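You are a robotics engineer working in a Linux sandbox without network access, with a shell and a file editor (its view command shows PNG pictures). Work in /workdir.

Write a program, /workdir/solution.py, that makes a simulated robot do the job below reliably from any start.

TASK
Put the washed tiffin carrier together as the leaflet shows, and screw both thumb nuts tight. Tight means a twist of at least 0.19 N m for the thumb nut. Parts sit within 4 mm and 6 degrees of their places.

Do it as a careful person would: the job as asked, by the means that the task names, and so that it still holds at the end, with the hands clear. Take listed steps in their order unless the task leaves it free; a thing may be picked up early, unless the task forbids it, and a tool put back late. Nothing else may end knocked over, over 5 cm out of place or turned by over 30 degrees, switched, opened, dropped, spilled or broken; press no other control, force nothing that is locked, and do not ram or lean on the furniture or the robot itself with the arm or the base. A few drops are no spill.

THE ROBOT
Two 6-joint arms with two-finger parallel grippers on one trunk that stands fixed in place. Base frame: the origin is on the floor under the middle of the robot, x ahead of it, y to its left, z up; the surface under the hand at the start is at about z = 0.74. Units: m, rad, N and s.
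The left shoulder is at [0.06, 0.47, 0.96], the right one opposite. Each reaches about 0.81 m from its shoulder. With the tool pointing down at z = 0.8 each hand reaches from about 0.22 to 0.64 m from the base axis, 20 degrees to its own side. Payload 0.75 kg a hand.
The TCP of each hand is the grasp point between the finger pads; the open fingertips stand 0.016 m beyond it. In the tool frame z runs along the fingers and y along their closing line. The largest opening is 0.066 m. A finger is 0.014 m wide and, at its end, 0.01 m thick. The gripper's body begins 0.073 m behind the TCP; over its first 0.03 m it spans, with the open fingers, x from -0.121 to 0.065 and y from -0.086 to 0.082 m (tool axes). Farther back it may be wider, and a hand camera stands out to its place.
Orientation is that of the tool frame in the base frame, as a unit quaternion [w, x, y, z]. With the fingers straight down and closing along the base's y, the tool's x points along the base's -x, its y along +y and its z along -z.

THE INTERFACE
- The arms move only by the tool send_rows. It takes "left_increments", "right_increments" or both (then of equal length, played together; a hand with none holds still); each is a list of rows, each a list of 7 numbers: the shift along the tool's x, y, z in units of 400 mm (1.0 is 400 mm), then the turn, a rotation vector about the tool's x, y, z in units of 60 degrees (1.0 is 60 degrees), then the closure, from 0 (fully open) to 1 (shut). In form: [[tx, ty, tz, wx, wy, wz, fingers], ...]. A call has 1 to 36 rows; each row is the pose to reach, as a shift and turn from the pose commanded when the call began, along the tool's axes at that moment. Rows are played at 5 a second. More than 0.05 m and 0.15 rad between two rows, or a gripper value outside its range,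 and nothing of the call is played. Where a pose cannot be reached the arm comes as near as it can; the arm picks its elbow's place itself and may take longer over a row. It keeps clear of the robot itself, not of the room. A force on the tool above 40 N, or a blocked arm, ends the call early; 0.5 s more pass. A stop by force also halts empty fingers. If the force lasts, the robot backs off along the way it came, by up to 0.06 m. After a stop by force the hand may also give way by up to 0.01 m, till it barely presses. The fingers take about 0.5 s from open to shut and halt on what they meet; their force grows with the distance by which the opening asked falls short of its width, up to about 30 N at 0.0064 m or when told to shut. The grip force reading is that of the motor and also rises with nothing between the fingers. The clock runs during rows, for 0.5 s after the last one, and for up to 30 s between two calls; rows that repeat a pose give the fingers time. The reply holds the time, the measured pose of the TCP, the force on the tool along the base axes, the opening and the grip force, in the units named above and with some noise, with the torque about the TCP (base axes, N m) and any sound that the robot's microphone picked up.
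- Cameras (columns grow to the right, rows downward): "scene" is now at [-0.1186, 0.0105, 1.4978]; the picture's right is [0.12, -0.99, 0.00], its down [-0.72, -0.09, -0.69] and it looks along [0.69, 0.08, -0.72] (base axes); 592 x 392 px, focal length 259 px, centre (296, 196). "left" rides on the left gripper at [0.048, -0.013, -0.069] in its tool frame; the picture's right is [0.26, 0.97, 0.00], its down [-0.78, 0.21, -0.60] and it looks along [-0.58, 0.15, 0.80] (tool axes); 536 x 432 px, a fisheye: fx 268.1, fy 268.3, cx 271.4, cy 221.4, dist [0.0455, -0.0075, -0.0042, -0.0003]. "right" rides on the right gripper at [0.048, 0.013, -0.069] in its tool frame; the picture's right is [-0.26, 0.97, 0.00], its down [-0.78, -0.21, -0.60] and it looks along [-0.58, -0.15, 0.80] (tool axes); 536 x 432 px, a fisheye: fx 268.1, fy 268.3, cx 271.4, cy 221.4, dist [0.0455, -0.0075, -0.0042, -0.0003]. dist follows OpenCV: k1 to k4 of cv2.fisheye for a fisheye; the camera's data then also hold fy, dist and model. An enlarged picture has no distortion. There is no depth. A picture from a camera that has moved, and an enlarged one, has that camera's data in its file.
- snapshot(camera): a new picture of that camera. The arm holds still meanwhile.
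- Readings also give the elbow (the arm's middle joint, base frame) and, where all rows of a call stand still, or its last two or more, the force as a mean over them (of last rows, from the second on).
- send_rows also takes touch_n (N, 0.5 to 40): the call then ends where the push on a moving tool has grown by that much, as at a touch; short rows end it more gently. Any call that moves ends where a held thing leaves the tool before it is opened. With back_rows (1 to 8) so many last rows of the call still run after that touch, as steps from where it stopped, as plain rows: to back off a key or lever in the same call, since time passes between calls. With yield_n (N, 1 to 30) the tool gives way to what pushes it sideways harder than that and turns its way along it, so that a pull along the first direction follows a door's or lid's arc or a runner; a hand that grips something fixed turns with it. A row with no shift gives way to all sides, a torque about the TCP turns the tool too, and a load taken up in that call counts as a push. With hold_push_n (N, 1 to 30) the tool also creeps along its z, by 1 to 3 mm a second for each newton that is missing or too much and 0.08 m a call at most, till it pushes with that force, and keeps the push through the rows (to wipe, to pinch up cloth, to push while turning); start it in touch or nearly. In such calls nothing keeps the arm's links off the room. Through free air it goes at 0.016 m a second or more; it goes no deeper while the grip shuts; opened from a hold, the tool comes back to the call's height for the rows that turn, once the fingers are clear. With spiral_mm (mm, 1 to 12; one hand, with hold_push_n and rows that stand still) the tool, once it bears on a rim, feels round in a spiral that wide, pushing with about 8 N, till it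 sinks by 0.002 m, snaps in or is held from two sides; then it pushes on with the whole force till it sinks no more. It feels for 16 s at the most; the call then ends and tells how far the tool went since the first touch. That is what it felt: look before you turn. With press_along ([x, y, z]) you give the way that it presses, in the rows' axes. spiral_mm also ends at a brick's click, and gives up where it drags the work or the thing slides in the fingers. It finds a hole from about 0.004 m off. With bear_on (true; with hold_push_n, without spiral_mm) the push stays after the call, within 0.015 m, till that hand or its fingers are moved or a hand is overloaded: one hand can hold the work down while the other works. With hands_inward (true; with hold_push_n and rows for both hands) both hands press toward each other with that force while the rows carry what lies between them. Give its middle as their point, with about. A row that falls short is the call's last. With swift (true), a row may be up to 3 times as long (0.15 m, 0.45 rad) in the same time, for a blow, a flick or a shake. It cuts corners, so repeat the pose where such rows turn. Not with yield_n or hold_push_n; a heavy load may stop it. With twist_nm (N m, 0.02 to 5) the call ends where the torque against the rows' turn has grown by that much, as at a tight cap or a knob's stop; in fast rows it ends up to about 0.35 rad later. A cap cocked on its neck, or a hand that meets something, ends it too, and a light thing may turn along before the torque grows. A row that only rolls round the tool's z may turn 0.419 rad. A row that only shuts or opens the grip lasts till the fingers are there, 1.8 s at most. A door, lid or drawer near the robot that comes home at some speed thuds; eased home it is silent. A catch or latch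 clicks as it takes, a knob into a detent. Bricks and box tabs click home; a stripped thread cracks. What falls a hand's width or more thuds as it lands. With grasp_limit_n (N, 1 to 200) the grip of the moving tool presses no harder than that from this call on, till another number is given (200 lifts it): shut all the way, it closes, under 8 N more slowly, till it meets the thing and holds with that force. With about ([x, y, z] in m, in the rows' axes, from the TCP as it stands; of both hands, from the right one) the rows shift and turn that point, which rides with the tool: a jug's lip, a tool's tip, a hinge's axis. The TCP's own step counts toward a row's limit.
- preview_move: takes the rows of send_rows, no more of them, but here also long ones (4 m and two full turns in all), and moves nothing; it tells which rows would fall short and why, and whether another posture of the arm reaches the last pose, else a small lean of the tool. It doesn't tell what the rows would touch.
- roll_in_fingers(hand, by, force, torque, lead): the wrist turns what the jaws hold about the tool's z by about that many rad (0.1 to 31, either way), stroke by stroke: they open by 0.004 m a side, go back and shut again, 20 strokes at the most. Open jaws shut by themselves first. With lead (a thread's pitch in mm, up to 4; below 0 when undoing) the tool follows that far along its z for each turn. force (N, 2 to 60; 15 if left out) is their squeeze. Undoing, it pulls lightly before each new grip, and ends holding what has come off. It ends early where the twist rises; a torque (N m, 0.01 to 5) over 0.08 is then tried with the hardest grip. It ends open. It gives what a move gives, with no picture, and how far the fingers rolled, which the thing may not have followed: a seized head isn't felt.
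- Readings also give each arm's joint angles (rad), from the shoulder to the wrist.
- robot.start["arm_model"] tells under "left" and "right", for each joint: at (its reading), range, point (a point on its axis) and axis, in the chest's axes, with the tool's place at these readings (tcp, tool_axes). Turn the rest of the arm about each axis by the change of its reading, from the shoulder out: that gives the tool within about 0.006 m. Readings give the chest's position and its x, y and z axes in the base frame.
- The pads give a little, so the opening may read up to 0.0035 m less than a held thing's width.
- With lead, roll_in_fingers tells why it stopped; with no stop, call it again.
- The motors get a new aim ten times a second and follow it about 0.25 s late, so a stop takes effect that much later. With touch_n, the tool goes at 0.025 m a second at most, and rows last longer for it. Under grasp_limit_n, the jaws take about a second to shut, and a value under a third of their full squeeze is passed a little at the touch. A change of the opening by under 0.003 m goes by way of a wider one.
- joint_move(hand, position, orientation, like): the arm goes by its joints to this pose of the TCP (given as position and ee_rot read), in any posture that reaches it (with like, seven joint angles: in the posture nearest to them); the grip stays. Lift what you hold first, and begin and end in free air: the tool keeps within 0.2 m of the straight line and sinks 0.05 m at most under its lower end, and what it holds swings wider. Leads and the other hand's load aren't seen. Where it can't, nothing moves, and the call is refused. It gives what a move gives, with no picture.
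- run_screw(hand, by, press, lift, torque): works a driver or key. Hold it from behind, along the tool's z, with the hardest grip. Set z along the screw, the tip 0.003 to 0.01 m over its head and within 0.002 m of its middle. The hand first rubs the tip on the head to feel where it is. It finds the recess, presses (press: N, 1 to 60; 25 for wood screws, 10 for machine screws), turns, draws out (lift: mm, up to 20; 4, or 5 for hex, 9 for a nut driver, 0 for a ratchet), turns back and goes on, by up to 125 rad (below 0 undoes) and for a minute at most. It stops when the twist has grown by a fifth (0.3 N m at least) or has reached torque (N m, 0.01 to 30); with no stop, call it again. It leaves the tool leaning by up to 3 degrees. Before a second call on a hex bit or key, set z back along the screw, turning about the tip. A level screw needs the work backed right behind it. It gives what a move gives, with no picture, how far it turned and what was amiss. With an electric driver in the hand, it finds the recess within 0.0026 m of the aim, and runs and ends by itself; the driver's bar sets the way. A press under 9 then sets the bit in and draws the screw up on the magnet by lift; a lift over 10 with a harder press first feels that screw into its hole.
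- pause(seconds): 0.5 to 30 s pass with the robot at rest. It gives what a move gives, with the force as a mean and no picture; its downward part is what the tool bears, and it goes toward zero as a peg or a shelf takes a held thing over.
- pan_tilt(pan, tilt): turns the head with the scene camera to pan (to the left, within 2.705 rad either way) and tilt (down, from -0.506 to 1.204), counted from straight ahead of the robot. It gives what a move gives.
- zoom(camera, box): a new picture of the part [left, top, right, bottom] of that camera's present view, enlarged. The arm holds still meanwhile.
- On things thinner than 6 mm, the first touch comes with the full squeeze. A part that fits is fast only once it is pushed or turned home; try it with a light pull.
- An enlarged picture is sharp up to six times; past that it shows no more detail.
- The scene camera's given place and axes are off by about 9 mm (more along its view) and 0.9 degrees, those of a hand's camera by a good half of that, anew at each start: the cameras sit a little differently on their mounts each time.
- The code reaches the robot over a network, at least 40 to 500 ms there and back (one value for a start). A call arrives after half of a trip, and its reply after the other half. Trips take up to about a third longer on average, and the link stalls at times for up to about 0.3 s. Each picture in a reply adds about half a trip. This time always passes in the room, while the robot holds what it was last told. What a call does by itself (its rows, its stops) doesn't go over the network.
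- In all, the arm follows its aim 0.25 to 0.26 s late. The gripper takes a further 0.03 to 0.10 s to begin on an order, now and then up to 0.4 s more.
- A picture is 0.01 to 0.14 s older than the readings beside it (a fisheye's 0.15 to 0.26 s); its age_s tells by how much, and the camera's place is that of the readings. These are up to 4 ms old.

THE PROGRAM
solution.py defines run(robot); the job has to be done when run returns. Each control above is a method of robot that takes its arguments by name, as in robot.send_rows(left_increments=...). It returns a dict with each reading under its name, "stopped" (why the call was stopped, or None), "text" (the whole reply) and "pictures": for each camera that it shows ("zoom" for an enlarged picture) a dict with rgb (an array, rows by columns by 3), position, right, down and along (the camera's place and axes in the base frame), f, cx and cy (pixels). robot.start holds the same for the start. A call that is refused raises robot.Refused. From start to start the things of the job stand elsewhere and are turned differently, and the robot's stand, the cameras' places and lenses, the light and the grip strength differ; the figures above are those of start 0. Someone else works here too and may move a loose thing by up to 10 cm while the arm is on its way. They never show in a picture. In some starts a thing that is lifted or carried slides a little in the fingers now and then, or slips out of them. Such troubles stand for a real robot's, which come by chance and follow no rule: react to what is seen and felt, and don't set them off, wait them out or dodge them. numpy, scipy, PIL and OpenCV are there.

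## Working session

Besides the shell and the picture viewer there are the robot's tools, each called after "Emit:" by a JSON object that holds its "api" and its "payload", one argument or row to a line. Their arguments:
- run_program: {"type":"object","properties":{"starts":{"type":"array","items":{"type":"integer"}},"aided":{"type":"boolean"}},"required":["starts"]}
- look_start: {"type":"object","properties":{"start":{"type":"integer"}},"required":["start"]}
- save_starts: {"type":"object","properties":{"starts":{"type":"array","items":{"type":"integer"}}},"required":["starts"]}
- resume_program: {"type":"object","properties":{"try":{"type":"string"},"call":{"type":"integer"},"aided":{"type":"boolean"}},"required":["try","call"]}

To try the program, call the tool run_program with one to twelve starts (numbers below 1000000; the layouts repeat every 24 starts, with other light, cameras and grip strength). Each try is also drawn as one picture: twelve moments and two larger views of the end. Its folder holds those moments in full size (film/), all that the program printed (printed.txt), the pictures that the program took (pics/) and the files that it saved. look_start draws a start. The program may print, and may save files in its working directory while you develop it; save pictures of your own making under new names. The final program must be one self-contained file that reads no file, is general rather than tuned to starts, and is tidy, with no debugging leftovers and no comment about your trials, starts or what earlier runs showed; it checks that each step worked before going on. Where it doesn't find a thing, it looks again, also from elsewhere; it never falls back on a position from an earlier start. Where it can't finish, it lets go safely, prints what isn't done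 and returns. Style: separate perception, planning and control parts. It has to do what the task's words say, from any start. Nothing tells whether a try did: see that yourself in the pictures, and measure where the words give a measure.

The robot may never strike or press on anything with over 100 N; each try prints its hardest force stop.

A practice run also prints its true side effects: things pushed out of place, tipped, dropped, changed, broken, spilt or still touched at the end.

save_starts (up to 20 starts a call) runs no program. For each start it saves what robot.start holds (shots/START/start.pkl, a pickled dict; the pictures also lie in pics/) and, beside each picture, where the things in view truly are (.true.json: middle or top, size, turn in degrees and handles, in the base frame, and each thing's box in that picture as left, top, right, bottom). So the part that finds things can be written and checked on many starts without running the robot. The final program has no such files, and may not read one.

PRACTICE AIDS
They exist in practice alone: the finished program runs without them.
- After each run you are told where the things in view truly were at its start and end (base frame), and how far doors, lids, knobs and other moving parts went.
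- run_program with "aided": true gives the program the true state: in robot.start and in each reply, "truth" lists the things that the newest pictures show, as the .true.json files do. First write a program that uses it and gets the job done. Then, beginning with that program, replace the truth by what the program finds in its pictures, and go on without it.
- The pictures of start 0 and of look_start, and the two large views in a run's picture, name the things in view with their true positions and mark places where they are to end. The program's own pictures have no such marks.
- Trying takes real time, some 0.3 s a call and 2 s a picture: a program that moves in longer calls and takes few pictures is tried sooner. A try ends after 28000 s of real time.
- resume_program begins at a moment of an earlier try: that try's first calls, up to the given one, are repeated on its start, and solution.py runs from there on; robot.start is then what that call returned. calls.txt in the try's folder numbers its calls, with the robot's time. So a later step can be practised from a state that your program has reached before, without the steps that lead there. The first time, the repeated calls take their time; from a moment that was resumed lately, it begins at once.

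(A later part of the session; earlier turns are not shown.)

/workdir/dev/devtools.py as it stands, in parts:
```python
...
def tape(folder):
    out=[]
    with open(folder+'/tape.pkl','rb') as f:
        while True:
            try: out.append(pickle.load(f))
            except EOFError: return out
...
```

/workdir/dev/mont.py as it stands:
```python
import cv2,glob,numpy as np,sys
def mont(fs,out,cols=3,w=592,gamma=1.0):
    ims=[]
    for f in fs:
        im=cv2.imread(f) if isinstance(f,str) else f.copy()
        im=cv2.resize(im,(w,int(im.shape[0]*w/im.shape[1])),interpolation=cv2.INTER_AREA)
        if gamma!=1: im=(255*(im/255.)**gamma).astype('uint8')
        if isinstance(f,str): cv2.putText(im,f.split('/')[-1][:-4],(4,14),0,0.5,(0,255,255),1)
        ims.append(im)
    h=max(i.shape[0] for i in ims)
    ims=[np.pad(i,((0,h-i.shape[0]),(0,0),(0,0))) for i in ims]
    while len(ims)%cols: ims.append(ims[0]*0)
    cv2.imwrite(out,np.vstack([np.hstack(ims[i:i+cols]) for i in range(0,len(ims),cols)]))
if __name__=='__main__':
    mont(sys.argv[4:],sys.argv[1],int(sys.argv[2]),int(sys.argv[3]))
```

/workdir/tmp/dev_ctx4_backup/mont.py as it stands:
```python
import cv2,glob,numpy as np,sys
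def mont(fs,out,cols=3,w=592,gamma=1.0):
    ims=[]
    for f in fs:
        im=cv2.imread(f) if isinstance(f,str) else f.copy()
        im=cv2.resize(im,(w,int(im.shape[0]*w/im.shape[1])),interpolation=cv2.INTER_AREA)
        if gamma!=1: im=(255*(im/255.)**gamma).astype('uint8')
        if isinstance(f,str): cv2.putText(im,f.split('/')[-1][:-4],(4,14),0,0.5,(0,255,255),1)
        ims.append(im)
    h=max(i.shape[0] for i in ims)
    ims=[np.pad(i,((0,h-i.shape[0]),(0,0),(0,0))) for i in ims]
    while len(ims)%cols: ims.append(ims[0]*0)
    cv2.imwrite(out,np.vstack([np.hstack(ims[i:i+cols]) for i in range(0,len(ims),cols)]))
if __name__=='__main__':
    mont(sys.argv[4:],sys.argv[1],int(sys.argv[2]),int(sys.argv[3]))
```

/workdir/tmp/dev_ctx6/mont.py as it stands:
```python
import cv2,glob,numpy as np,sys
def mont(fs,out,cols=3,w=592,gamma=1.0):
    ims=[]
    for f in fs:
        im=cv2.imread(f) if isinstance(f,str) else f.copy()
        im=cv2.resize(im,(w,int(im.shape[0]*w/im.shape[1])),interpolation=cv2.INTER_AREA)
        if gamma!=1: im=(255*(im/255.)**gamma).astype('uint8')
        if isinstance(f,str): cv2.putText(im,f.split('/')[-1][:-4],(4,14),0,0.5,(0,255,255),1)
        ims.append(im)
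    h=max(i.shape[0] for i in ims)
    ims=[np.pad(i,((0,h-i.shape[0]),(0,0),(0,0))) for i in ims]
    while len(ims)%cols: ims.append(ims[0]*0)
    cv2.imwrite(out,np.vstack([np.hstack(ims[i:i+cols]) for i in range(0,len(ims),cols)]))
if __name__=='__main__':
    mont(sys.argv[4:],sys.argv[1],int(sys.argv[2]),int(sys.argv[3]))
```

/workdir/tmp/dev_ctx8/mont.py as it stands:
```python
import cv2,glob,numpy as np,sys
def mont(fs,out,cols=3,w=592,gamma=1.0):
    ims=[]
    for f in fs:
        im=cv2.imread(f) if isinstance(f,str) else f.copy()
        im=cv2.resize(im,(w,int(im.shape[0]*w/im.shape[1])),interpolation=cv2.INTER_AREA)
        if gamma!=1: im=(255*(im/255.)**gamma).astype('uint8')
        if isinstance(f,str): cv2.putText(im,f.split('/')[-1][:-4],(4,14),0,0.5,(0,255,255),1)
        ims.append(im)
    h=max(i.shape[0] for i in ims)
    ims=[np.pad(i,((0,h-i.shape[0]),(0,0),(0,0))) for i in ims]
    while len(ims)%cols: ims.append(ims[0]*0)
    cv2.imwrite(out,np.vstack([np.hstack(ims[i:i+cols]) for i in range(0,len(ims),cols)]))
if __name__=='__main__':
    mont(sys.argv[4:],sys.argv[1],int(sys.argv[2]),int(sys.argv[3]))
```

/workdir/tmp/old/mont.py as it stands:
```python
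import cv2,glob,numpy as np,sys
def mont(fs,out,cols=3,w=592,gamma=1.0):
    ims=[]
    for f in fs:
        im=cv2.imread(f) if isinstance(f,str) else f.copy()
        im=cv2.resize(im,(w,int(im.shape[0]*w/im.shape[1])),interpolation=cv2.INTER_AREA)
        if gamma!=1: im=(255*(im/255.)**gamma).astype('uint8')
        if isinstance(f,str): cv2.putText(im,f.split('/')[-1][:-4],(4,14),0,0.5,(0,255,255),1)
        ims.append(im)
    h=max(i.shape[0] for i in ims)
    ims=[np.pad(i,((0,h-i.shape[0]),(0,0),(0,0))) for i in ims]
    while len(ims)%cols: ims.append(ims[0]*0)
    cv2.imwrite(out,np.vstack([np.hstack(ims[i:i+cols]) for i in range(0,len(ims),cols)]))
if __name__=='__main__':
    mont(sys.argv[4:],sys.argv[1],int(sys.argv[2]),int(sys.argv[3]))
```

```bash
cd /workdir/dev; cat > det.py <<'E'
import sys,numpy as np, devtools as D
from scipy.spatial.transform import Rotation
run=sys.argv[1]; T=D.tape('/workdir/runs/'+run); lo,hi=int(sys.argv[2]),int(sys.argv[3])
w=lambda a:(a+180)%360-180
for i in range(lo,min(hi,len(T))):
    n,a,r=T[i]
    if n!='send_rows': continue
    h='left' if 'left_increments' in a else 'right'; rows=a[h+'_increments']
    if rows[-1][6]<0.95 and not r['stopped']: continue
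    tr=r['truth']; fr=[t for t in tr if t['name']=='carrier frame'][0]
    w_,x,y,z=r[h+'_ee_rot']; R=Rotation.from_quat([x,y,z,w_]).as_matrix(); tw=-R[:,2]@r[h+'_wrist_torque']
    s='#%d %s roll%4.0f tw %.2f op %.1f F%s fr %d t%d z%d|'%(i,h[0],rows[-1][5]*60,tw,r[h+'_gripper_width']*1000,np.round(r[h+'_force']).astype(int),fr['yaw'],fr['tilt'],fr['centre'][2]*1000)
    c,sn=np.cos(np.radians(fr['yaw'])),np.sin(np.radians(fr['yaw']))
    for t in sorted(tr,key=lambda t:(t['name'],round(t['centre'][2],2),-t['centre'][1])):
        if t['name'] in('thumb nut','carrying handle','tin lid'):
            d=(np.array(t['centre'])-fr['centre'])*1000
            s+=' %s(%d,%d,%d)%d/%d'%(t['name'].split()[-1][0],round(c*d[0]+sn*d[1]),round(-sn*d[0]+c*d[1]),round(d[2]),w(t['yaw']-fr['yaw']),t['tilt'])
    print(s,'STOP' if r['stopped'] else '')
E
python det.py 032_start82 536 875
```

```text
#540 l roll -32 tw 0.06 op 24.4 F[1 1 0] fr -95 t0 z841| h(0,0,110)-180/0 n(-74,0,86)152/0 n(74,0,86)40/0 l(-1,1,80)-64/0 
#541 l roll  17 tw 0.13 op 24.4 F[-2  2  0] fr -94 t0 z841| h(0,-1,110)179/0 n(-74,0,86)134/0 n(74,-1,86)39/0 l(-1,1,80)-65/0 
#542 l roll  17 tw 0.13 op 24.4 F[0 0 1] fr -94 t0 z841| h(-1,0,110)-180/0 n(-74,0,86)116/0 n(73,0,86)40/0 l(-2,2,80)-65/0 
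#543 l roll -34 tw 0.15 op 25.1 F[ 2 -4  1] fr -94 t0 z841| h(0,0,110)-180/0 n(-73,0,86)100/0 n(74,-1,86)40/0 l(-1,1,80)-65/0 
#544 l roll  17 tw 0.13 op 25.1 F[ 0  0 -1] fr -94 t0 z841| h(0,0,110)-180/0 n(-73,0,86)83/0 n(74,-1,86)40/0 l(-1,1,80)-65/0 
#545 l roll  17 tw 0.15 op 25.1 F[ 4 -4  1] fr -94 t0 z841| h(0,0,110)-180/0 n(-73,1,86)66/0 n(74,0,86)40/0 l(-1,2,80)-65/0 
#564 l roll   0 tw -0.02 op 25.7 F[ 2 -2  0] fr -93 t0 z841| h(-1,0,110)-180/0 n(-74,0,86)66/0 n(73,0,86)40/0 l(-2,2,80)-65/0 
#576 r roll -32 tw 0.14 op 24.6 F[0 1 0] fr -93 t0 z841| h(-1,0,110)-180/0 n(-74,0,86)66/0 n(73,0,86)24/0 l(-2,2,80)-65/0 
#577 r roll  17 tw 0.10 op 24.6 F[0 0 0] fr -93 t0 z841| h(0,0,110)-180/0 n(-73,0,86)66/0 n(74,0,86)6/0 l(-1,2,80)-65/0 
#578 r roll  17 tw 0.15 op 24.6 F[1 1 0] fr -93 t0 z841| h(0,0,110)-180/0 n(-73,0,86)66/0 n(74,0,86)-11/0 l(-1,2,80)-65/0 
#579 r roll -34 tw 0.16 op 24.7 F[-1 -2  0] fr -93 t0 z841| h(-1,0,110)-180/0 n(-74,0,86)65/0 n(73,0,86)-28/0 l(-2,1,80)-65/0 
#580 r roll  17 tw 0.11 op 24.7 F[2 1 1] fr -93 t0 z841| h(-1,0,110)-180/0 n(-74,0,86)66/0 n(73,0,86)-44/0 l(-2,2,80)-65/0 
#581 r roll  17 tw 0.10 op 24.7 F[2 1 0] fr -93 t0 z841| h(0,0,110)-180/0 n(-73,0,86)66/0 n(74,0,86)-62/0 l(-1,2,80)-65/0 
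#600 r roll   0 tw -0.03 op 25.6 F[-1  0  0] fr -94 t0 z841| h(0,0,110)-180/0 n(-74,0,86)66/0 n(74,0,86)-61/0 l(-1,2,80)-64/0 
#613 l roll -32 tw 0.31 op 24.8 F[2 0 0] fr -95 t0 z841| h(0,0,110)-180/0 n(-74,0,86)66/0 n(74,0,86)-62/0 l(-1,2,80)-64/0 
#614 l roll  17 tw 0.32 op 23.9 F[-2  6 -1] fr -95 t0 z841| h(0,0,110)-180/0 n(-74,1,86)66/0 n(74,0,86)-62/0 l(-1,2,80)-65/0 
#615 l roll  17 tw -0.01 op 0.1 F[-3  3 -2] fr -93 t0 z841| h(0,0,110)-180/0 n(-74,0,87)62/0 n(74,0,86)-62/0 l(-1,1,80)-65/0 STOP
#635 r roll   0 tw -0.03 op 25.8 F[0 1 0] fr -93 t0 z841| h(-1,0,110)-180/0 n(-74,0,86)62/0 n(74,0,86)-62/0 l(-2,2,80)-65/0 
#648 l roll -32 tw 0.14 op 24.8 F[ 1 -2  0] fr -93 t0 z841| h(0,0,109)-180/0 n(-74,1,86)46/0 n(74,0,86)-62/0 l(-1,2,80)-65/0 
#649 l roll  17 tw 0.16 op 24.8 F[ 2 -2  0] fr -93 t0 z841| h(-1,0,109)-180/0 n(-74,0,86)29/0 n(74,0,86)-62/0 l(-2,2,80)-65/0 
#650 l roll  17 tw 0.15 op 24.8 F[0 0 0] fr -93 t0 z841| h(-1,0,109)-180/0 n(-74,0,86)12/0 n(74,0,86)-62/0 l(-2,1,80)-65/0 
#651 l roll -34 tw 0.14 op 24.4 F[ 2 -2  1] fr -93 t0 z841| h(-1,0,109)-180/0 n(-74,1,86)-4/0 n(74,0,86)-62/0 l(-2,2,80)-65/0 
#652 l roll  17 tw 0.27 op 24.9 F[ 3 -5  1] fr -93 t0 z841| h(-1,0,109)-180/0 n(-74,1,86)-6/0 n(74,0,86)-62/0 l(-2,2,80)-65/0 
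#653 l roll  17 tw 0.39 op 24.5 F[-2  4  0] fr -93 t0 z841| h(-1,0,109)-180/0 n(-74,1,86)-6/0 n(74,0,86)-62/0 l(-2,2,80)-65/0 
#671 l roll   0 tw 0.04 op 25.4 F[0 0 0] fr -93 t0 z841| h(0,0,110)-180/0 n(-74,1,86)-6/0 n(74,0,86)-62/0 l(-1,2,80)-65/0 
#684 r roll -32 tw 0.39 op 24.5 F[-2 -1  1] fr -94 t0 z841| h(0,0,110)-180/0 n(-74,0,86)-5/0 n(74,0,86)-61/0 l(-1,2,80)-64/0 
#685 r roll  17 tw 0.27 op 24.1 F[-3 -4  2] fr -94 t0 z841| h(-1,0,110)-180/0 n(-74,0,86)-5/0 n(74,0,87)-61/0 l(-1,2,80)-64/0 
#686 r roll  17 tw 0.14 op 22.3 F[-3 -7  4] fr -93 t1 z842| h(-2,2,110)-180/1 n(-75,1,85)-5/1 n(72,2,88)-61/1 l(-3,3,80)-64/1 
#687 r roll -34 tw 0.38 op 24.7 F[ 1 -1  3] fr -94 t0 z841| h(-1,0,110)-180/0 n(-74,0,86)-5/0 n(73,1,86)-61/0 l(-2,2,80)-64/0 
#688 r roll  17 tw 0.31 op 24.3 F[-2 -3  7] fr -94 t0 z841| h(0,0,110)-180/0 n(-74,0,86)-5/0 n(74,0,87)-61/0 l(-1,2,80)-64/0 
#689 r roll  17 tw 0.19 op 22.0 F[-3 -6  8] fr -92 t1 z842| h(-2,1,110)-180/1 n(-75,1,85)-5/1 n(72,1,88)-62/1 l(-3,2,80)-65/1 
#690 r roll -34 tw 0.32 op 24.3 F[ 0 -2  3] fr -94 t0 z841| h(0,0,110)-180/0 n(-74,0,86)-5/0 n(74,0,86)-61/0 l(-1,2,80)-64/0 
#691 r roll  17 tw 0.28 op 24.3 F[-1 -4  8] fr -94 t0 z841| h(-1,0,110)-180/0 n(-75,0,86)-5/0 n(73,1,87)-61/0 l(-2,2,80)-64/0 
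#692 r roll  17 tw 0.18 op 22.3 F[-2 -6  8] fr -93 t1 z842| h(-1,2,110)-180/1 n(-75,1,85)-5/1 n(73,2,87)-61/1 l(-2,3,80)-64/1 
#711 r roll   0 tw -0.05 op 25.8 F[1 1 0] fr -93 t0 z841| h(0,0,109)-180/0 n(-74,1,86)-6/0 n(74,0,86)-62/0 l(-1,2,80)-65/0 
#723 l roll -32 tw 0.35 op 24.4 F[-2  2  0] fr -94 t0 z841| h(0,0,109)-180/0 n(-74,0,86)-5/0 n(74,1,86)-61/0 l(-1,2,80)-64/0 
#724 l roll  17 tw 0.21 op 25.2 F[ 0 -3  1] fr -94 t0 z841| h(0,0,109)-180/0 n(-74,0,86)-5/0 n(74,1,86)-61/0 l(-1,2,80)-64/0 
#725 l roll  17 tw 0.39 op 24.4 F[ 0  2 -1] fr -94 t0 z841| h(0,0,109)-180/0 n(-74,0,86)-5/0 n(74,1,86)-61/0 l(-1,2,80)-64/0 
#726 l roll -34 tw 0.28 op 24.4 F[ 2 -4  0] fr -94 t0 z841| h(-1,-1,109)-180/0 n(-74,0,86)-6/0 n(74,-1,86)-62/0 l(-2,1,80)-65/0 
#727 l roll  17 tw 0.28 op 24.7 F[ 3 -3  1] fr -94 t0 z841| h(-1,-1,109)-180/0 n(-74,0,86)-6/0 n(74,-1,86)-62/0 l(-2,1,80)-65/0 
#728 l roll  17 tw 0.34 op 24.4 F[-1  2  0] fr -94 t0 z841| h(-1,-1,109)-180/0 n(-74,0,86)-6/0 n(74,-1,86)-62/0 l(-2,1,80)-65/0 
#729 l roll -34 tw 0.28 op 24.4 F[-4  6 -1] fr -95 t0 z841| h(-1,0,109)-180/0 n(-74,0,86)-5/0 n(73,0,86)-61/0 l(-2,1,80)-64/0 
#730 l roll  17 tw 0.18 op 24.9 F[ 4 -2  6] fr -96 t0 z841| h(-1,0,109)-180/0 n(-74,0,86)-5/0 n(73,1,86)-61/0 l(-2,2,80)-64/0 
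#731 l roll  17 tw 0.03 op 23.3 F[1 4 0] fr -95 t0 z841| h(-1,0,109)-180/0 n(-74,1,86)-6/0 n(73,-1,86)-62/0 l(-2,2,80)-65/0 
#749 l roll   0 tw 0.05 op 25.4 F[0 0 0] fr -95 t0 z841| h(-1,0,110)-180/0 n(-74,1,86)-6/0 n(73,-1,86)-62/0 l(-2,2,80)-65/0 
#762 r roll -32 tw 0.42 op 24.4 F[2 1 0] fr -95 t0 z841| h(0,0,110)-180/0 n(-73,1,86)-6/0 n(74,-1,86)-62/0 l(-1,2,80)-65/0 
#763 r roll  17 tw 0.28 op 24.3 F[-1 -4  4] fr -95 t0 z841| h(-1,0,110)-180/0 n(-74,1,86)-6/0 n(73,-1,87)-62/0 l(-2,2,80)-65/0 
#764 r roll  17 tw 0.19 op 20.8 F[-4 -7  4] fr -94 t1 z842| h(-3,2,110)-180/1 n(-76,1,85)-5/1 n(72,2,88)-61/1 l(-3,3,80)-64/1 
#765 r roll -34 tw 0.37 op 24.3 F[ 0 -2  1] fr -95 t0 z841| h(-1,-1,110)-180/0 n(-74,0,86)-5/0 n(74,-1,87)-62/0 l(-1,1,80)-65/0 
#766 r roll  17 tw 0.31 op 24.1 F[-1 -5  6] fr -95 t0 z841| h(-1,0,110)-180/0 n(-75,-1,86)-5/0 n(73,0,87)-61/0 l(-2,1,80)-64/0 
#767 r roll  17 tw 0.14 op 21.9 F[ 0 -3  7] fr -94 t1 z842| h(-2,1,110)-180/1 n(-75,1,85)-5/1 n(72,1,87)-61/1 l(-3,2,80)-64/1 
#768 r roll -34 tw 0.40 op 24.6 F[ 0 -3  1] fr -94 t0 z841| h(-1,-1,110)-180/0 n(-74,0,86)-6/0 n(73,-2,87)-62/0 l(-2,1,80)-65/0 
#769 r roll  17 tw 0.24 op 23.8 F[-1 -6  6] fr -94 t0 z841| h(-1,0,110)-180/0 n(-75,0,86)-5/0 n(73,0,87)-61/0 l(-2,1,80)-64/0 
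#770 r roll  17 tw 0.17 op 22.1 F[-2 -7  6] fr -93 t1 z841| h(-1,0,110)-180/1 n(-75,0,86)-5/1 n(73,1,88)-61/1 l(-2,2,80)-64/1 
#794 r roll   0 tw -0.01 op 25.9 F[1 2 0] fr -92 t0 z841| h(0,0,109)-180/0 n(-74,-1,86)-5/0 n(74,0,86)-61/0 l(-1,1,80)-65/0 
#805 l roll  39 tw 0.15 op 24.5 F[-4  6 -1] fr -92 t0 z841| h(0,0,110)-180/0 n(-74,0,86)-5/0 n(74,1,86)-61/0 l(-1,2,80)-64/0 
#806 l roll  -8 tw -0.14 op 24.5 F[ 3 -3  2] fr -92 t0 z841| h(0,0,109)-180/0 n(-74,0,86)0/0 n(74,1,86)-61/0 l(-1,2,80)-65/0 
#807 l roll  -8 tw -0.16 op 24.5 F[ 2 -2  0] fr -92 t0 z841| h(0,0,109)-180/0 n(-74,0,86)8/0 n(74,1,86)-61/0 l(-1,2,80)-65/0 
#808 l roll -10 tw -0.09 op 24.5 F[ 2 -1  1] fr -92 t0 z841| h(0,0,109)-180/0 n(-74,0,86)18/0 n(74,1,86)-61/0 l(-1,2,80)-65/0 
#809 l roll -13 tw -0.11 op 24.5 F[ 0 -2  0] fr -92 t0 z841| h(0,0,109)-180/0 n(-74,0,86)31/0 n(74,1,86)-62/0 l(-1,2,80)-65/0 
#810 l roll -13 tw -0.14 op 24.5 F[ 1 -1  0] fr -92 t0 z841| h(0,0,109)-180/0 n(-74,0,86)43/0 n(74,1,86)-62/0 l(-1,2,80)-65/0 
#812 l roll  51 tw 0.05 op 24.8 F[ 4 -5  2] fr -92 t0 z841| h(0,0,109)-180/0 n(-74,0,86)44/0 n(74,1,86)-62/0 l(-1,2,80)-65/0 
#813 l roll  -8 tw -0.16 op 24.8 F[ 2 -1  2] fr -92 t0 z841| h(0,0,110)-180/0 n(-74,0,86)51/0 n(74,1,86)-61/0 l(-1,2,80)-64/0 
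#814 l roll  -8 tw -0.15 op 24.8 F[ 4 -4  2] fr -92 t0 z841| h(0,0,110)-180/0 n(-74,0,86)59/0 n(74,1,86)-61/0 l(-1,2,80)-64/0 
#815 l roll -10 tw -0.14 op 24.7 F[ 3 -6  3] fr -92 t0 z841| h(0,0,110)-180/0 n(-74,0,86)69/0 n(74,1,86)-61/0 l(-1,2,80)-64/0 
#816 l roll -13 tw -0.14 op 24.7 F[-2  2  0] fr -92 t0 z841| h(0,0,110)-180/0 n(-74,0,86)82/0 n(74,1,86)-61/0 l(-1,2,80)-64/0 
#817 l roll -13 tw -0.13 op 24.7 F[ 2 -3 -1] fr -92 t0 z841| h(0,0,110)-180/0 n(-74,0,86)95/0 n(74,1,86)-61/0 l(-1,2,80)-64/0 
#819 l roll  51 tw 0.15 op 25.2 F[-3  4  1] fr -92 t0 z841| h(0,0,110)-180/0 n(-74,0,86)95/0 n(74,1,86)-61/0 l(-1,2,80)-64/0 
#820 l roll  -8 tw -0.09 op 25.2 F[ 2 -3  0] fr -92 t0 z841| h(0,0,110)-180/0 n(-74,0,86)101/0 n(74,1,86)-61/0 l(-1,2,80)-64/0 
#821 l roll  -8 tw -0.12 op 25.2 F[0 0 0] fr -92 t0 z841| h(0,0,110)-180/0 n(-74,0,86)109/0 n(74,1,86)-61/0 l(-1,2,80)-64/0 
#822 l roll -10 tw -0.11 op 25.2 F[ 2 -4  0] fr -92 t0 z841| h(0,0,110)-180/0 n(-74,0,86)119/0 n(74,1,86)-61/0 l(-1,2,80)-64/0 
#823 l roll -13 tw -0.12 op 25.2 F[ 1 -1  1] fr -92 t0 z841| h(0,0,110)-180/0 n(-74,0,86)132/0 n(74,1,86)-61/0 l(-1,2,80)-64/0 
#824 l roll -13 tw -0.10 op 25.2 F[ 2 -3  2] fr -92 t0 z841| h(0,0,110)-180/0 n(-74,0,86)145/0 n(74,1,86)-61/0 l(-1,2,80)-64/0 
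#840 l roll   0 tw 0.11 op 25.5 F[ 0 -1  0] fr -92 t0 z841| h(0,0,110)-180/0 n(-74,0,86)145/0 n(74,1,86)-61/0 l(-1,2,80)-64/0 
#852 r roll  39 tw 0.01 op 24.8 F[1 2 3] fr -91 t0 z841| h(-1,0,110)-180/0 n(-75,0,86)145/0 n(73,-1,86)-62/0 l(-2,1,80)-65/0 
#853 r roll  -8 tw -0.21 op 24.4 F[2 4 3] fr -91 t0 z841| h(-1,-1,110)-180/0 n(-74,0,86)145/0 n(74,-1,86)-62/0 l(-2,1,80)-65/0 
#854 r roll  -8 tw -0.39 op 24.4 F[3 4 1] fr -91 t0 z841| h(0,0,110)-180/0 n(-74,0,86)145/0 n(74,-1,86)-61/0 l(-2,1,80)-65/0 
#855 r roll -10 tw -0.26 op 25.3 F[2 2 1] fr -91 t0 z841| h(0,0,110)-180/0 n(-74,0,86)145/0 n(74,-1,86)-61/0 l(-2,1,80)-65/0 
#856 r roll -13 tw -0.21 op 24.4 F[3 2 2] fr -91 t0 z841| h(0,0,110)-180/0 n(-74,0,86)145/0 n(74,-1,86)-61/0 l(-2,1,80)-65/0 
#857 r roll -13 tw -0.37 op 24.8 F[2 3 2] fr -91 t0 z841| h(0,0,110)-180/0 n(-74,0,86)145/0 n(74,-1,86)-61/0 l(-2,1,80)-65/0 
#859 r roll  51 tw -0.01 op 24.8 F[-2 -2  1] fr -91 t0 z841| h(0,0,110)-180/0 n(-74,0,86)146/0 n(74,0,86)-60/0 l(-1,1,80)-64/0 
#860 r roll  -8 tw -0.20 op 24.5 F[3 4 3] fr -91 t0 z841| h(0,0,110)-180/0 n(-74,-1,86)146/0 n(74,0,86)-60/0 l(-1,1,80)-64/0 
#861 r roll  -8 tw -0.41 op 24.5 F[0 2 2] fr -90 t0 z841| h(0,0,110)-180/0 n(-74,0,86)145/0 n(74,0,86)-61/0 l(-1,1,80)-65/0 
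#862 r roll -10 tw -0.38 op 25.1 F[ 0 -1  1] fr -90 t0 z841| h(0,0,110)-180/0 n(-74,0,86)145/0 n(74,0,86)-60/0 l(-1,2,80)-64/0 
#863 r roll -13 tw -0.30 op 24.3 F[4 1 4] fr -90 t0 z841| h(0,0,110)-180/0 n(-74,0,86)146/0 n(74,1,86)-60/0 l(-1,2,80)-64/0 
#864 r roll -13 tw -0.06 op 22.3 F[ 3 -1  0] fr -90 t0 z841| h(0,0,110)-180/0 n(-74,0,86)145/0 n(74,0,86)-60/0 l(-1,2,80)-64/0 
#866 r roll  51 tw 0.14 op 25.0 F[-1 -2  1] fr -90 t0 z841| h(0,0,110)-180/0 n(-74,0,86)145/0 n(74,0,86)-60/0 l(-1,2,80)-65/0 
#867 r roll  -8 tw -0.15 op 24.4 F[-1 -1  1] fr -90 t0 z841| h(0,0,110)-180/0 n(-74,0,86)145/0 n(74,0,86)-60/0 l(-1,2,80)-65/0 
#868 r roll  -8 tw -0.36 op 24.6 F[2 1 0] fr -90 t0 z841| h(0,0,110)-180/0 n(-74,0,86)145/0 n(74,0,86)-60/0 l(-1,2,80)-64/0 
#869 r roll -10 tw -0.34 op 24.6 F[ 0 -3  1] fr -90 t0 z841| h(0,0,110)-180/0 n(-74,0,86)145/0 n(74,1,86)-60/0 l(-1,2,80)-64/0 
#870 r roll -13 tw -0.26 op 23.9 F[4 0 4] fr -90 t0 z841| h(0,0,110)-180/0 n(-74,0,86)145/0 n(74,1,86)-60/0 l(-1,2,80)-64/0 
#871 r roll -13 tw -0.17 op 19.4 F[ 0 -4  0] fr -90 t0 z841| h(-1,1,110)-180/0 n(-74,0,86)145/0 n(74,1,87)-60/0 l(-2,2,80)-64/0 
```

```bash
cd /workdir; ls runs/032_start82/pics | wc -l; ls runs/032_start82/pics | tail -30 | tr '\n' ' '; sed -n 500,520p runs/032_start82/calls.txt; cat dev/p3_parts.py
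```

```text
812
846_zoom.json 846_zoom.png 848_right.json 848_right.png 849_zoom.json 849_zoom.png 854_left.json 854_left.png 855_zoom.json 855_zoom.png 857_left.json 857_left.png 858_zoom.json 858_zoom.png 892_left.json 892_left.png 893_zoom.json 893_zoom.png 895_left.json 895_left.png 896_zoom.json 896_zoom.png 901_right.json 901_right.png 902_zoom.json 902_zoom.png 904_right.json 904_right.png 905_zoom.json 905_zoom.png 500 1017.1 s send_rows
501 1017.2 s snapshot
502 1017.3 s snapshot
503 1017.5 s zoom
504 1017.6 s zoom
505 1021.5 s send_rows
506 1031.0 s send_rows
507 1040.0 s send_rows
508 1048.5 s send_rows
509 1049.9 s send_rows
510 1051.0 s send_rows
511 1053.9 s send_rows
512 1054.0 s snapshot
513 1054.1 s snapshot
514 1054.2 s zoom
515 1054.4 s zoom
516 1057.9 s send_rows
517 1058.9 s send_rows
518 1065.3 s send_rows
519 1065.4 s snapshot
520 1065.5 s zoom
from p2_vision import *  #DEV

# ======================================================================================
# Perception 2: the shapes of the carrier's parts, of the furniture and of the hands.
# A part's frame lies in the middle of its underside, with x through its two holes.
# ======================================================================================

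ROD_X, ROD_TOP, BASE_TOP = 74.1 * MM, 181 * MM, 5 * MM
RIM_TOP, LUG_LOW, TIN_PITCH = 54.3 * MM, 40 * MM, 50 * MM
LID_TOP, KNOB_TOP = 9 * MM, 32 * MM
FOOT_TOP, BAR_Z = 3 * MM, 61.7 * MM
NUT_TOP, NUT_MIDDLE, NUT_RADIUS, NUT_GRIP = 17 * MM, 11.5 * MM, 12.7 * MM, 23 * MM
THREAD_START, THREAD_PITCH = 175 * MM, 1 * MM
BOARD_SIZE = np.array([0.36, 0.66, 0.01])
TABLE_TOP, TRUNK_FRONT, TRUNK_TOP = 0.74, 0.15, 0.89
LEAFLET_FACE = np.array([(-0.0965, 0.21, 0.009), (-0.0965, -0.21, 0.009), (0.056, -0.21, 0.265), (0.056, 0.21, 0.265)])
FINGER_TIP, WIDEST = 17 * MM, 66 * MM


def mm(*values):
    return np.array(values, float) * MM


def base_shape():
    shape = Shape()
    shape.circle(EZ * BASE_TOP, 63.9 * MM)
    shape.cylinder((0, 0), 63.4 * MM, 0, 4.7 * MM)
    return shape


def frame_shape():
    shape = base_shape()
    for k in (1, -1):
        rod = EX * k * ROD_X
        shape.path([mm(k * 64, 11, 5), mm(k * 84, 11, 5), mm(k * 84, -11, 5), mm(k * 64, -11, 5)])
        shape.limb(rod + mm(0, 0, 8), rod + mm(0, 0, 164), 2.65 * MM)
        shape.limb(rod + mm(0, 0, 166), rod + mm(0, 0, 180), 3.0 * MM, weight=3)
        shape.circle(rod + EZ * ROD_TOP, 2.3 * MM, weight=2)
        shape.cylinder(rod[:2], 2.4 * MM, 0, ROD_TOP - 0.5 * MM)
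        shape.box(mm(k * 64, -10.6, 0), mm(k * 83.6, 10.6, 4.6))
    return shape


def tin_shape():
    shape = Shape()
    shape.circle(EZ * RIM_TOP, 57.05 * MM, shade=-1)
    shape.circle(EZ * RIM_TOP, 60.85 * MM, shade=1, weight=0.5)
    shape.limb(mm(0, 0, 8), mm(0, 0, 40), 60.25 * MM)
    for z in (19.3, 25.3):
        for k in (1, -1):
            shape.circle(mm(0, 0, z - 1.3 * k), 60.25 * MM, shade=k, weight=0.5, side=EZ)
    shape.cylinder((0, 0), 58.8 * MM, 3 * MM, 53.5 * MM, lid=False)
    for k in (1, -1):
        lug = EX * k * ROD_X + mm(0, 0, 43.9)
        shape.circle(lug, 4.5 * MM, weight=3)
        shape.circle(lug, 9 * MM, weight=3, arc=np.arccos(k) + np.array([-2.4, 2.4]))
        shape.cylinder(lug[:2], 8.6 * MM, LUG_LOW + 2.5 * MM, 43.4 * MM)
    return shape


def lid_shape():
    shape = Shape()
    shape.circle(EZ * LID_TOP, 61 * MM, shade=-1)
    for z in (18, 30.3):
        shape.circle(mm(0, 0, z), 11.85 * MM, shade=CONTOUR, weight=2)
    shape.limb(mm(0, 0, 18), mm(0, 0, 30), 11.85 * MM, shade=1, weight=2)
    shape.cylinder((0, 0), 11.4 * MM, LID_TOP, 30 * MM)
    shape.cylinder((0, 0), 60.5 * MM, 5.5 * MM, LID_TOP - 0.4 * MM)
    return shape


def handle_shape():
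    shape = Shape()
    for k in (1, -1):
        shape.path([mm(k * 38, 13, 3), mm(k * 86, 13, 3), mm(k * 86, -13, 3), mm(k * 38, -13, 3)])
        shape.circle(EX * k * ROD_X + EZ * FOOT_TOP, 4.05 * MM, weight=2)
        shape.path([mm(k * 36.5, 13, 4), mm(k * 36.5, 13, 72), mm(k * 36.5, -13, 72), mm(k * 36.5, -13, 4)], weight=0.6)
        shape.path([mm(k * 34.2, 13, 4), mm(k * 34.2, 13, 72), mm(k * 34.2, -13, 72), mm(k * 34.2, -13, 4)], weight=0.6)
        shape.box(mm(k * 34.5, -12.7, 0), mm(k * 36.2, 12.7, 71.7))
        shape.box(mm(k * 36.2, -12.7, 0), mm(k * 85.7, 12.7, 2.7))
    shape.limb(mm(-33, 0, 0) + EZ * BAR_Z, mm(33, 0, 0) + EZ * BAR_Z, 7.7 * MM, shade=1, weight=2)
    shape.hull([mm(x, 7.3 * np.cos(a), 7.3 * np.sin(a)) + EZ * BAR_Z for x in (34, -34) for a in np.arange(12) * 30 * DEG])
    return shape


def nut_shape():
    shape = Shape(spacing=0.6 * MM, mesh=4 * MM)
    for z in (5.5, 16.7):
        shape.circle(mm(0, 0, z), NUT_RADIUS, shade=CONTOUR)
    shape.limb(mm(0, 0, 6), mm(0, 0, 16), NUT_RADIUS + 0.2 * MM, shade=1)
    shape.circle(EZ * NUT_TOP, 3.3 * MM, shade=1, weight=3)
    shape.circle(mm(0, 0, 0), 3.3 * MM, shade=1)
    shape.circle(mm(0, 0, 0.2), 7.5 * MM, shade=CONTOUR)
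    shape.limb(mm(0, 0, 0.5), mm(0, 0, 5), 7.5 * MM, shade=1)
    shape.cylinder((0, 0), 12.2 * MM, 5.8 * MM, 16.6 * MM)
    shape.cylinder((0, 0), 7.1 * MM, 0.4 * MM, 5.8 * MM)
    return shape


def board_shape():
    """The board's frame lies in the middle of its top."""
    shape = Shape(spacing=3 * MM, mesh=0.1)
    shape.path([BOARD_SIZE * (x, y, 0) / 2 for x, y in ((1, 1), (-1, 1), (-1, -1), (1, -1), (1, 1))])
    shape.box(BOARD_SIZE * (-0.49, -0.49, -1), BOARD_SIZE * (0.49, 0.49, -0.1))
    return shape


def leaflet_shape():
    shape = Shape(spacing=3 * MM, mesh=20 * MM)
    middle = LEAFLET_FACE.mean(0)
    for a, b in zip(LEAFLET_FACE, np.roll(LEAFLET_FACE, 1, 0)):
        shape.line(a, b, side=unit(middle - (a + b) / 2), shade=1)
    inset = LEAFLET_FACE * (1, 0.99, 0.99) + mm(2, 0, 0)
    shape.hull(np.r_[inset, [mm(x, y, 0) for x in (-94, 96) for y in (208, -208)]])
    return shape


def trunk_shape():
    shape = Shape(spacing=3 * MM, mesh=20 * MM)
    shape.line((TRUNK_FRONT, -0.35, TRUNK_TOP), (TRUNK_FRONT, 0.35, TRUNK_TOP))
    shape.box((0.08, -0.56, 0.72), (TRUNK_FRONT, 0.56, TRUNK_TOP))
    return shape


class Kind:
    """A sort of part. Its rests are the poses in which it lies still on a level spot at the origin,
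    each with the turn after which it looks the same again (0 if it is round). It is sought by its mark."""

    def __init__(self, name, mass, shape, *rests, mark=None):
        self.name, self.mass, self.shape, self.rests, self.mark = name, mass, shape, rests, mark or shape
        self.round = not rests[0][1]

    def stances(self, step, spin=False):
        """The rests at all the turns that look different; with spin, a round rest is turned too."""
        return np.concatenate([about_z(np.arange(0, (period or (2 * np.pi if spin else step)) - 1e-6, step)) @ rest
                               for rest, period in self.rests])


def on_side(angle, height, shift):
    return pose((0, shift, height), rot(EX * angle))


FRAME = Kind("frame", 0.35, frame_shape(), (pose(), np.pi), mark=base_shape())
TIN = Kind("tin", 0.12, tin_shape(), (pose(), np.pi))
LID = Kind("lid", 0.06, lid_shape(), (pose(), 0))
HANDLE = Kind("handle", 0.06, handle_shape(), (pose(), np.pi), (on_side(90 * DEG, 13 * MM, 30 * MM), 2 * np.pi))
NUT = Kind("nut", 0.01, nut_shape(), (pose(), 0), (on_side(45 * DEG, 5.3 * MM, 8 * MM), 2 * np.pi),
           (on_side(90 * DEG, NUT_RADIUS, 11 * MM), 2 * np.pi))


@lru_cache(None)
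def finger_edges(opening_mm):
    """The fingers' outline as the camera on the same hand sees it."""
    shape = Shape()
    tip_out, tip_in, root_out, root_in = mm(6.35, 2, 17.15), mm(-3.4, -0.1, 17.15), mm(14.4, 19.75, -23), mm(-25.2, 6, -43)
    for k in (1, -1):
        on = lambda p: (p + mm(0, opening_mm / 2, 0)) * (1, k, 1)
        shape.line(on(tip_out), on(0.1 * tip_out + 0.9 * root_out), side=k * EY, shade=1)
        shape.line(on(tip_in), on(root_in), side=-k * EY, shade=1)
        shape.line(on(tip_out * (1, 0, 1)), on(tip_in), side=-k * EY, shade=1)
    return shape


@lru_cache(None)
def hand_shape(opening_mm, side, camera=True):
    """The gripper in the tool frame; side is +1 for the left hand and -1 for the right one."""
    shape = Shape(mesh=12 * MM)
    finger = [(7, -0.5, 18), (-4.5, -0.5, 18), (7, 3, 18), (-4.5, 3, 18), (17, 22, -28), (-20, 22, -28),
              (-31, 4, -55), (-31, 30, -55), (22, 4, -50), (22, 28, -50), (-31, 4, -74), (-31, 30, -74), (18, 30, -74)]
    for k in (1, -1):
        shape.hull([mm(x, k * (y + opening_mm / 2), z) for x, y, z in finger])
    shape.box(mm(-36, -86, -100), mm(26, 86, -73))
    shape.box(mm(-40, -38, -150), mm(34, 38, -100))
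    shape.box(mm(-121, -22, -140), mm(-36, 22, -73))
    shape.box(mm(-26, -34, -225), mm(26, 34, -150))
    if camera:
        shape.box(mm(26, -13 * side - 15, -100), mm(66, -13 * side + 15, -64))
    return shape


def link_shape():
    """The upper arm or the forearm, along z from the elbow."""
    shape = Shape(mesh=25 * MM)
    shape.cylinder((0, 0), 0.042, -0.03, 0.32)
    return shape


LINK = link_shape()
```

```bash
cd /workdir; ls runs/032_start82/pics/*zoom.png | awk -F/ '{print $4}' | awk -F_ '$1>640 && $1<800' | tr '\n' ' '; python dev/mont.py tmp/m.png 3 560 runs/032_start82/pics/{777,778,779,780}_zoom.png 2>&1 | tail -1; ls runs/032_start82/pics | awk -F_ '$1>690 && $1<800' | grep png | tr '\n' ' '
```

```text
642_zoom.png 643_zoom.png 648_zoom.png 651_zoom.png 657_zoom.png 660_zoom.png 676_zoom.png 677_zoom.png 678_zoom.png 684_zoom.png 687_zoom.png 693_zoom.png 696_zoom.png 715_zoom.png 716_zoom.png 721_zoom.png 724_zoom.png 730_zoom.png 733_zoom.png 755_zoom.png 756_zoom.png 761_zoom.png 764_zoom.png 770_zoom.png 773_zoom.png 795_zoom.png 796_zoom.png AttributeError: 'NoneType' object has no attribute 'shape'
692_left.png 693_zoom.png 695_left.png 696_zoom.png 713_left.png 714_right.png 715_zoom.png 716_zoom.png 720_left.png 721_zoom.png 723_left.png 724_zoom.png 729_right.png 730_zoom.png 732_right.png 733_zoom.png 753_right.png 754_left.png 755_zoom.png 756_zoom.png 760_right.png 761_zoom.png 763_right.png 764_zoom.png 769_left.png 770_zoom.png 772_left.png 773_zoom.png 793_left.png 794_right.png 795_zoom.png 796_zoom.png 
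```

```bash
cd /workdir; python dev/mont.py tmp/m.png 3 560 runs/032_start82/pics/{676,677,678,687,724,764,755,756,795}_zoom.png
```

```text
(no output)
```

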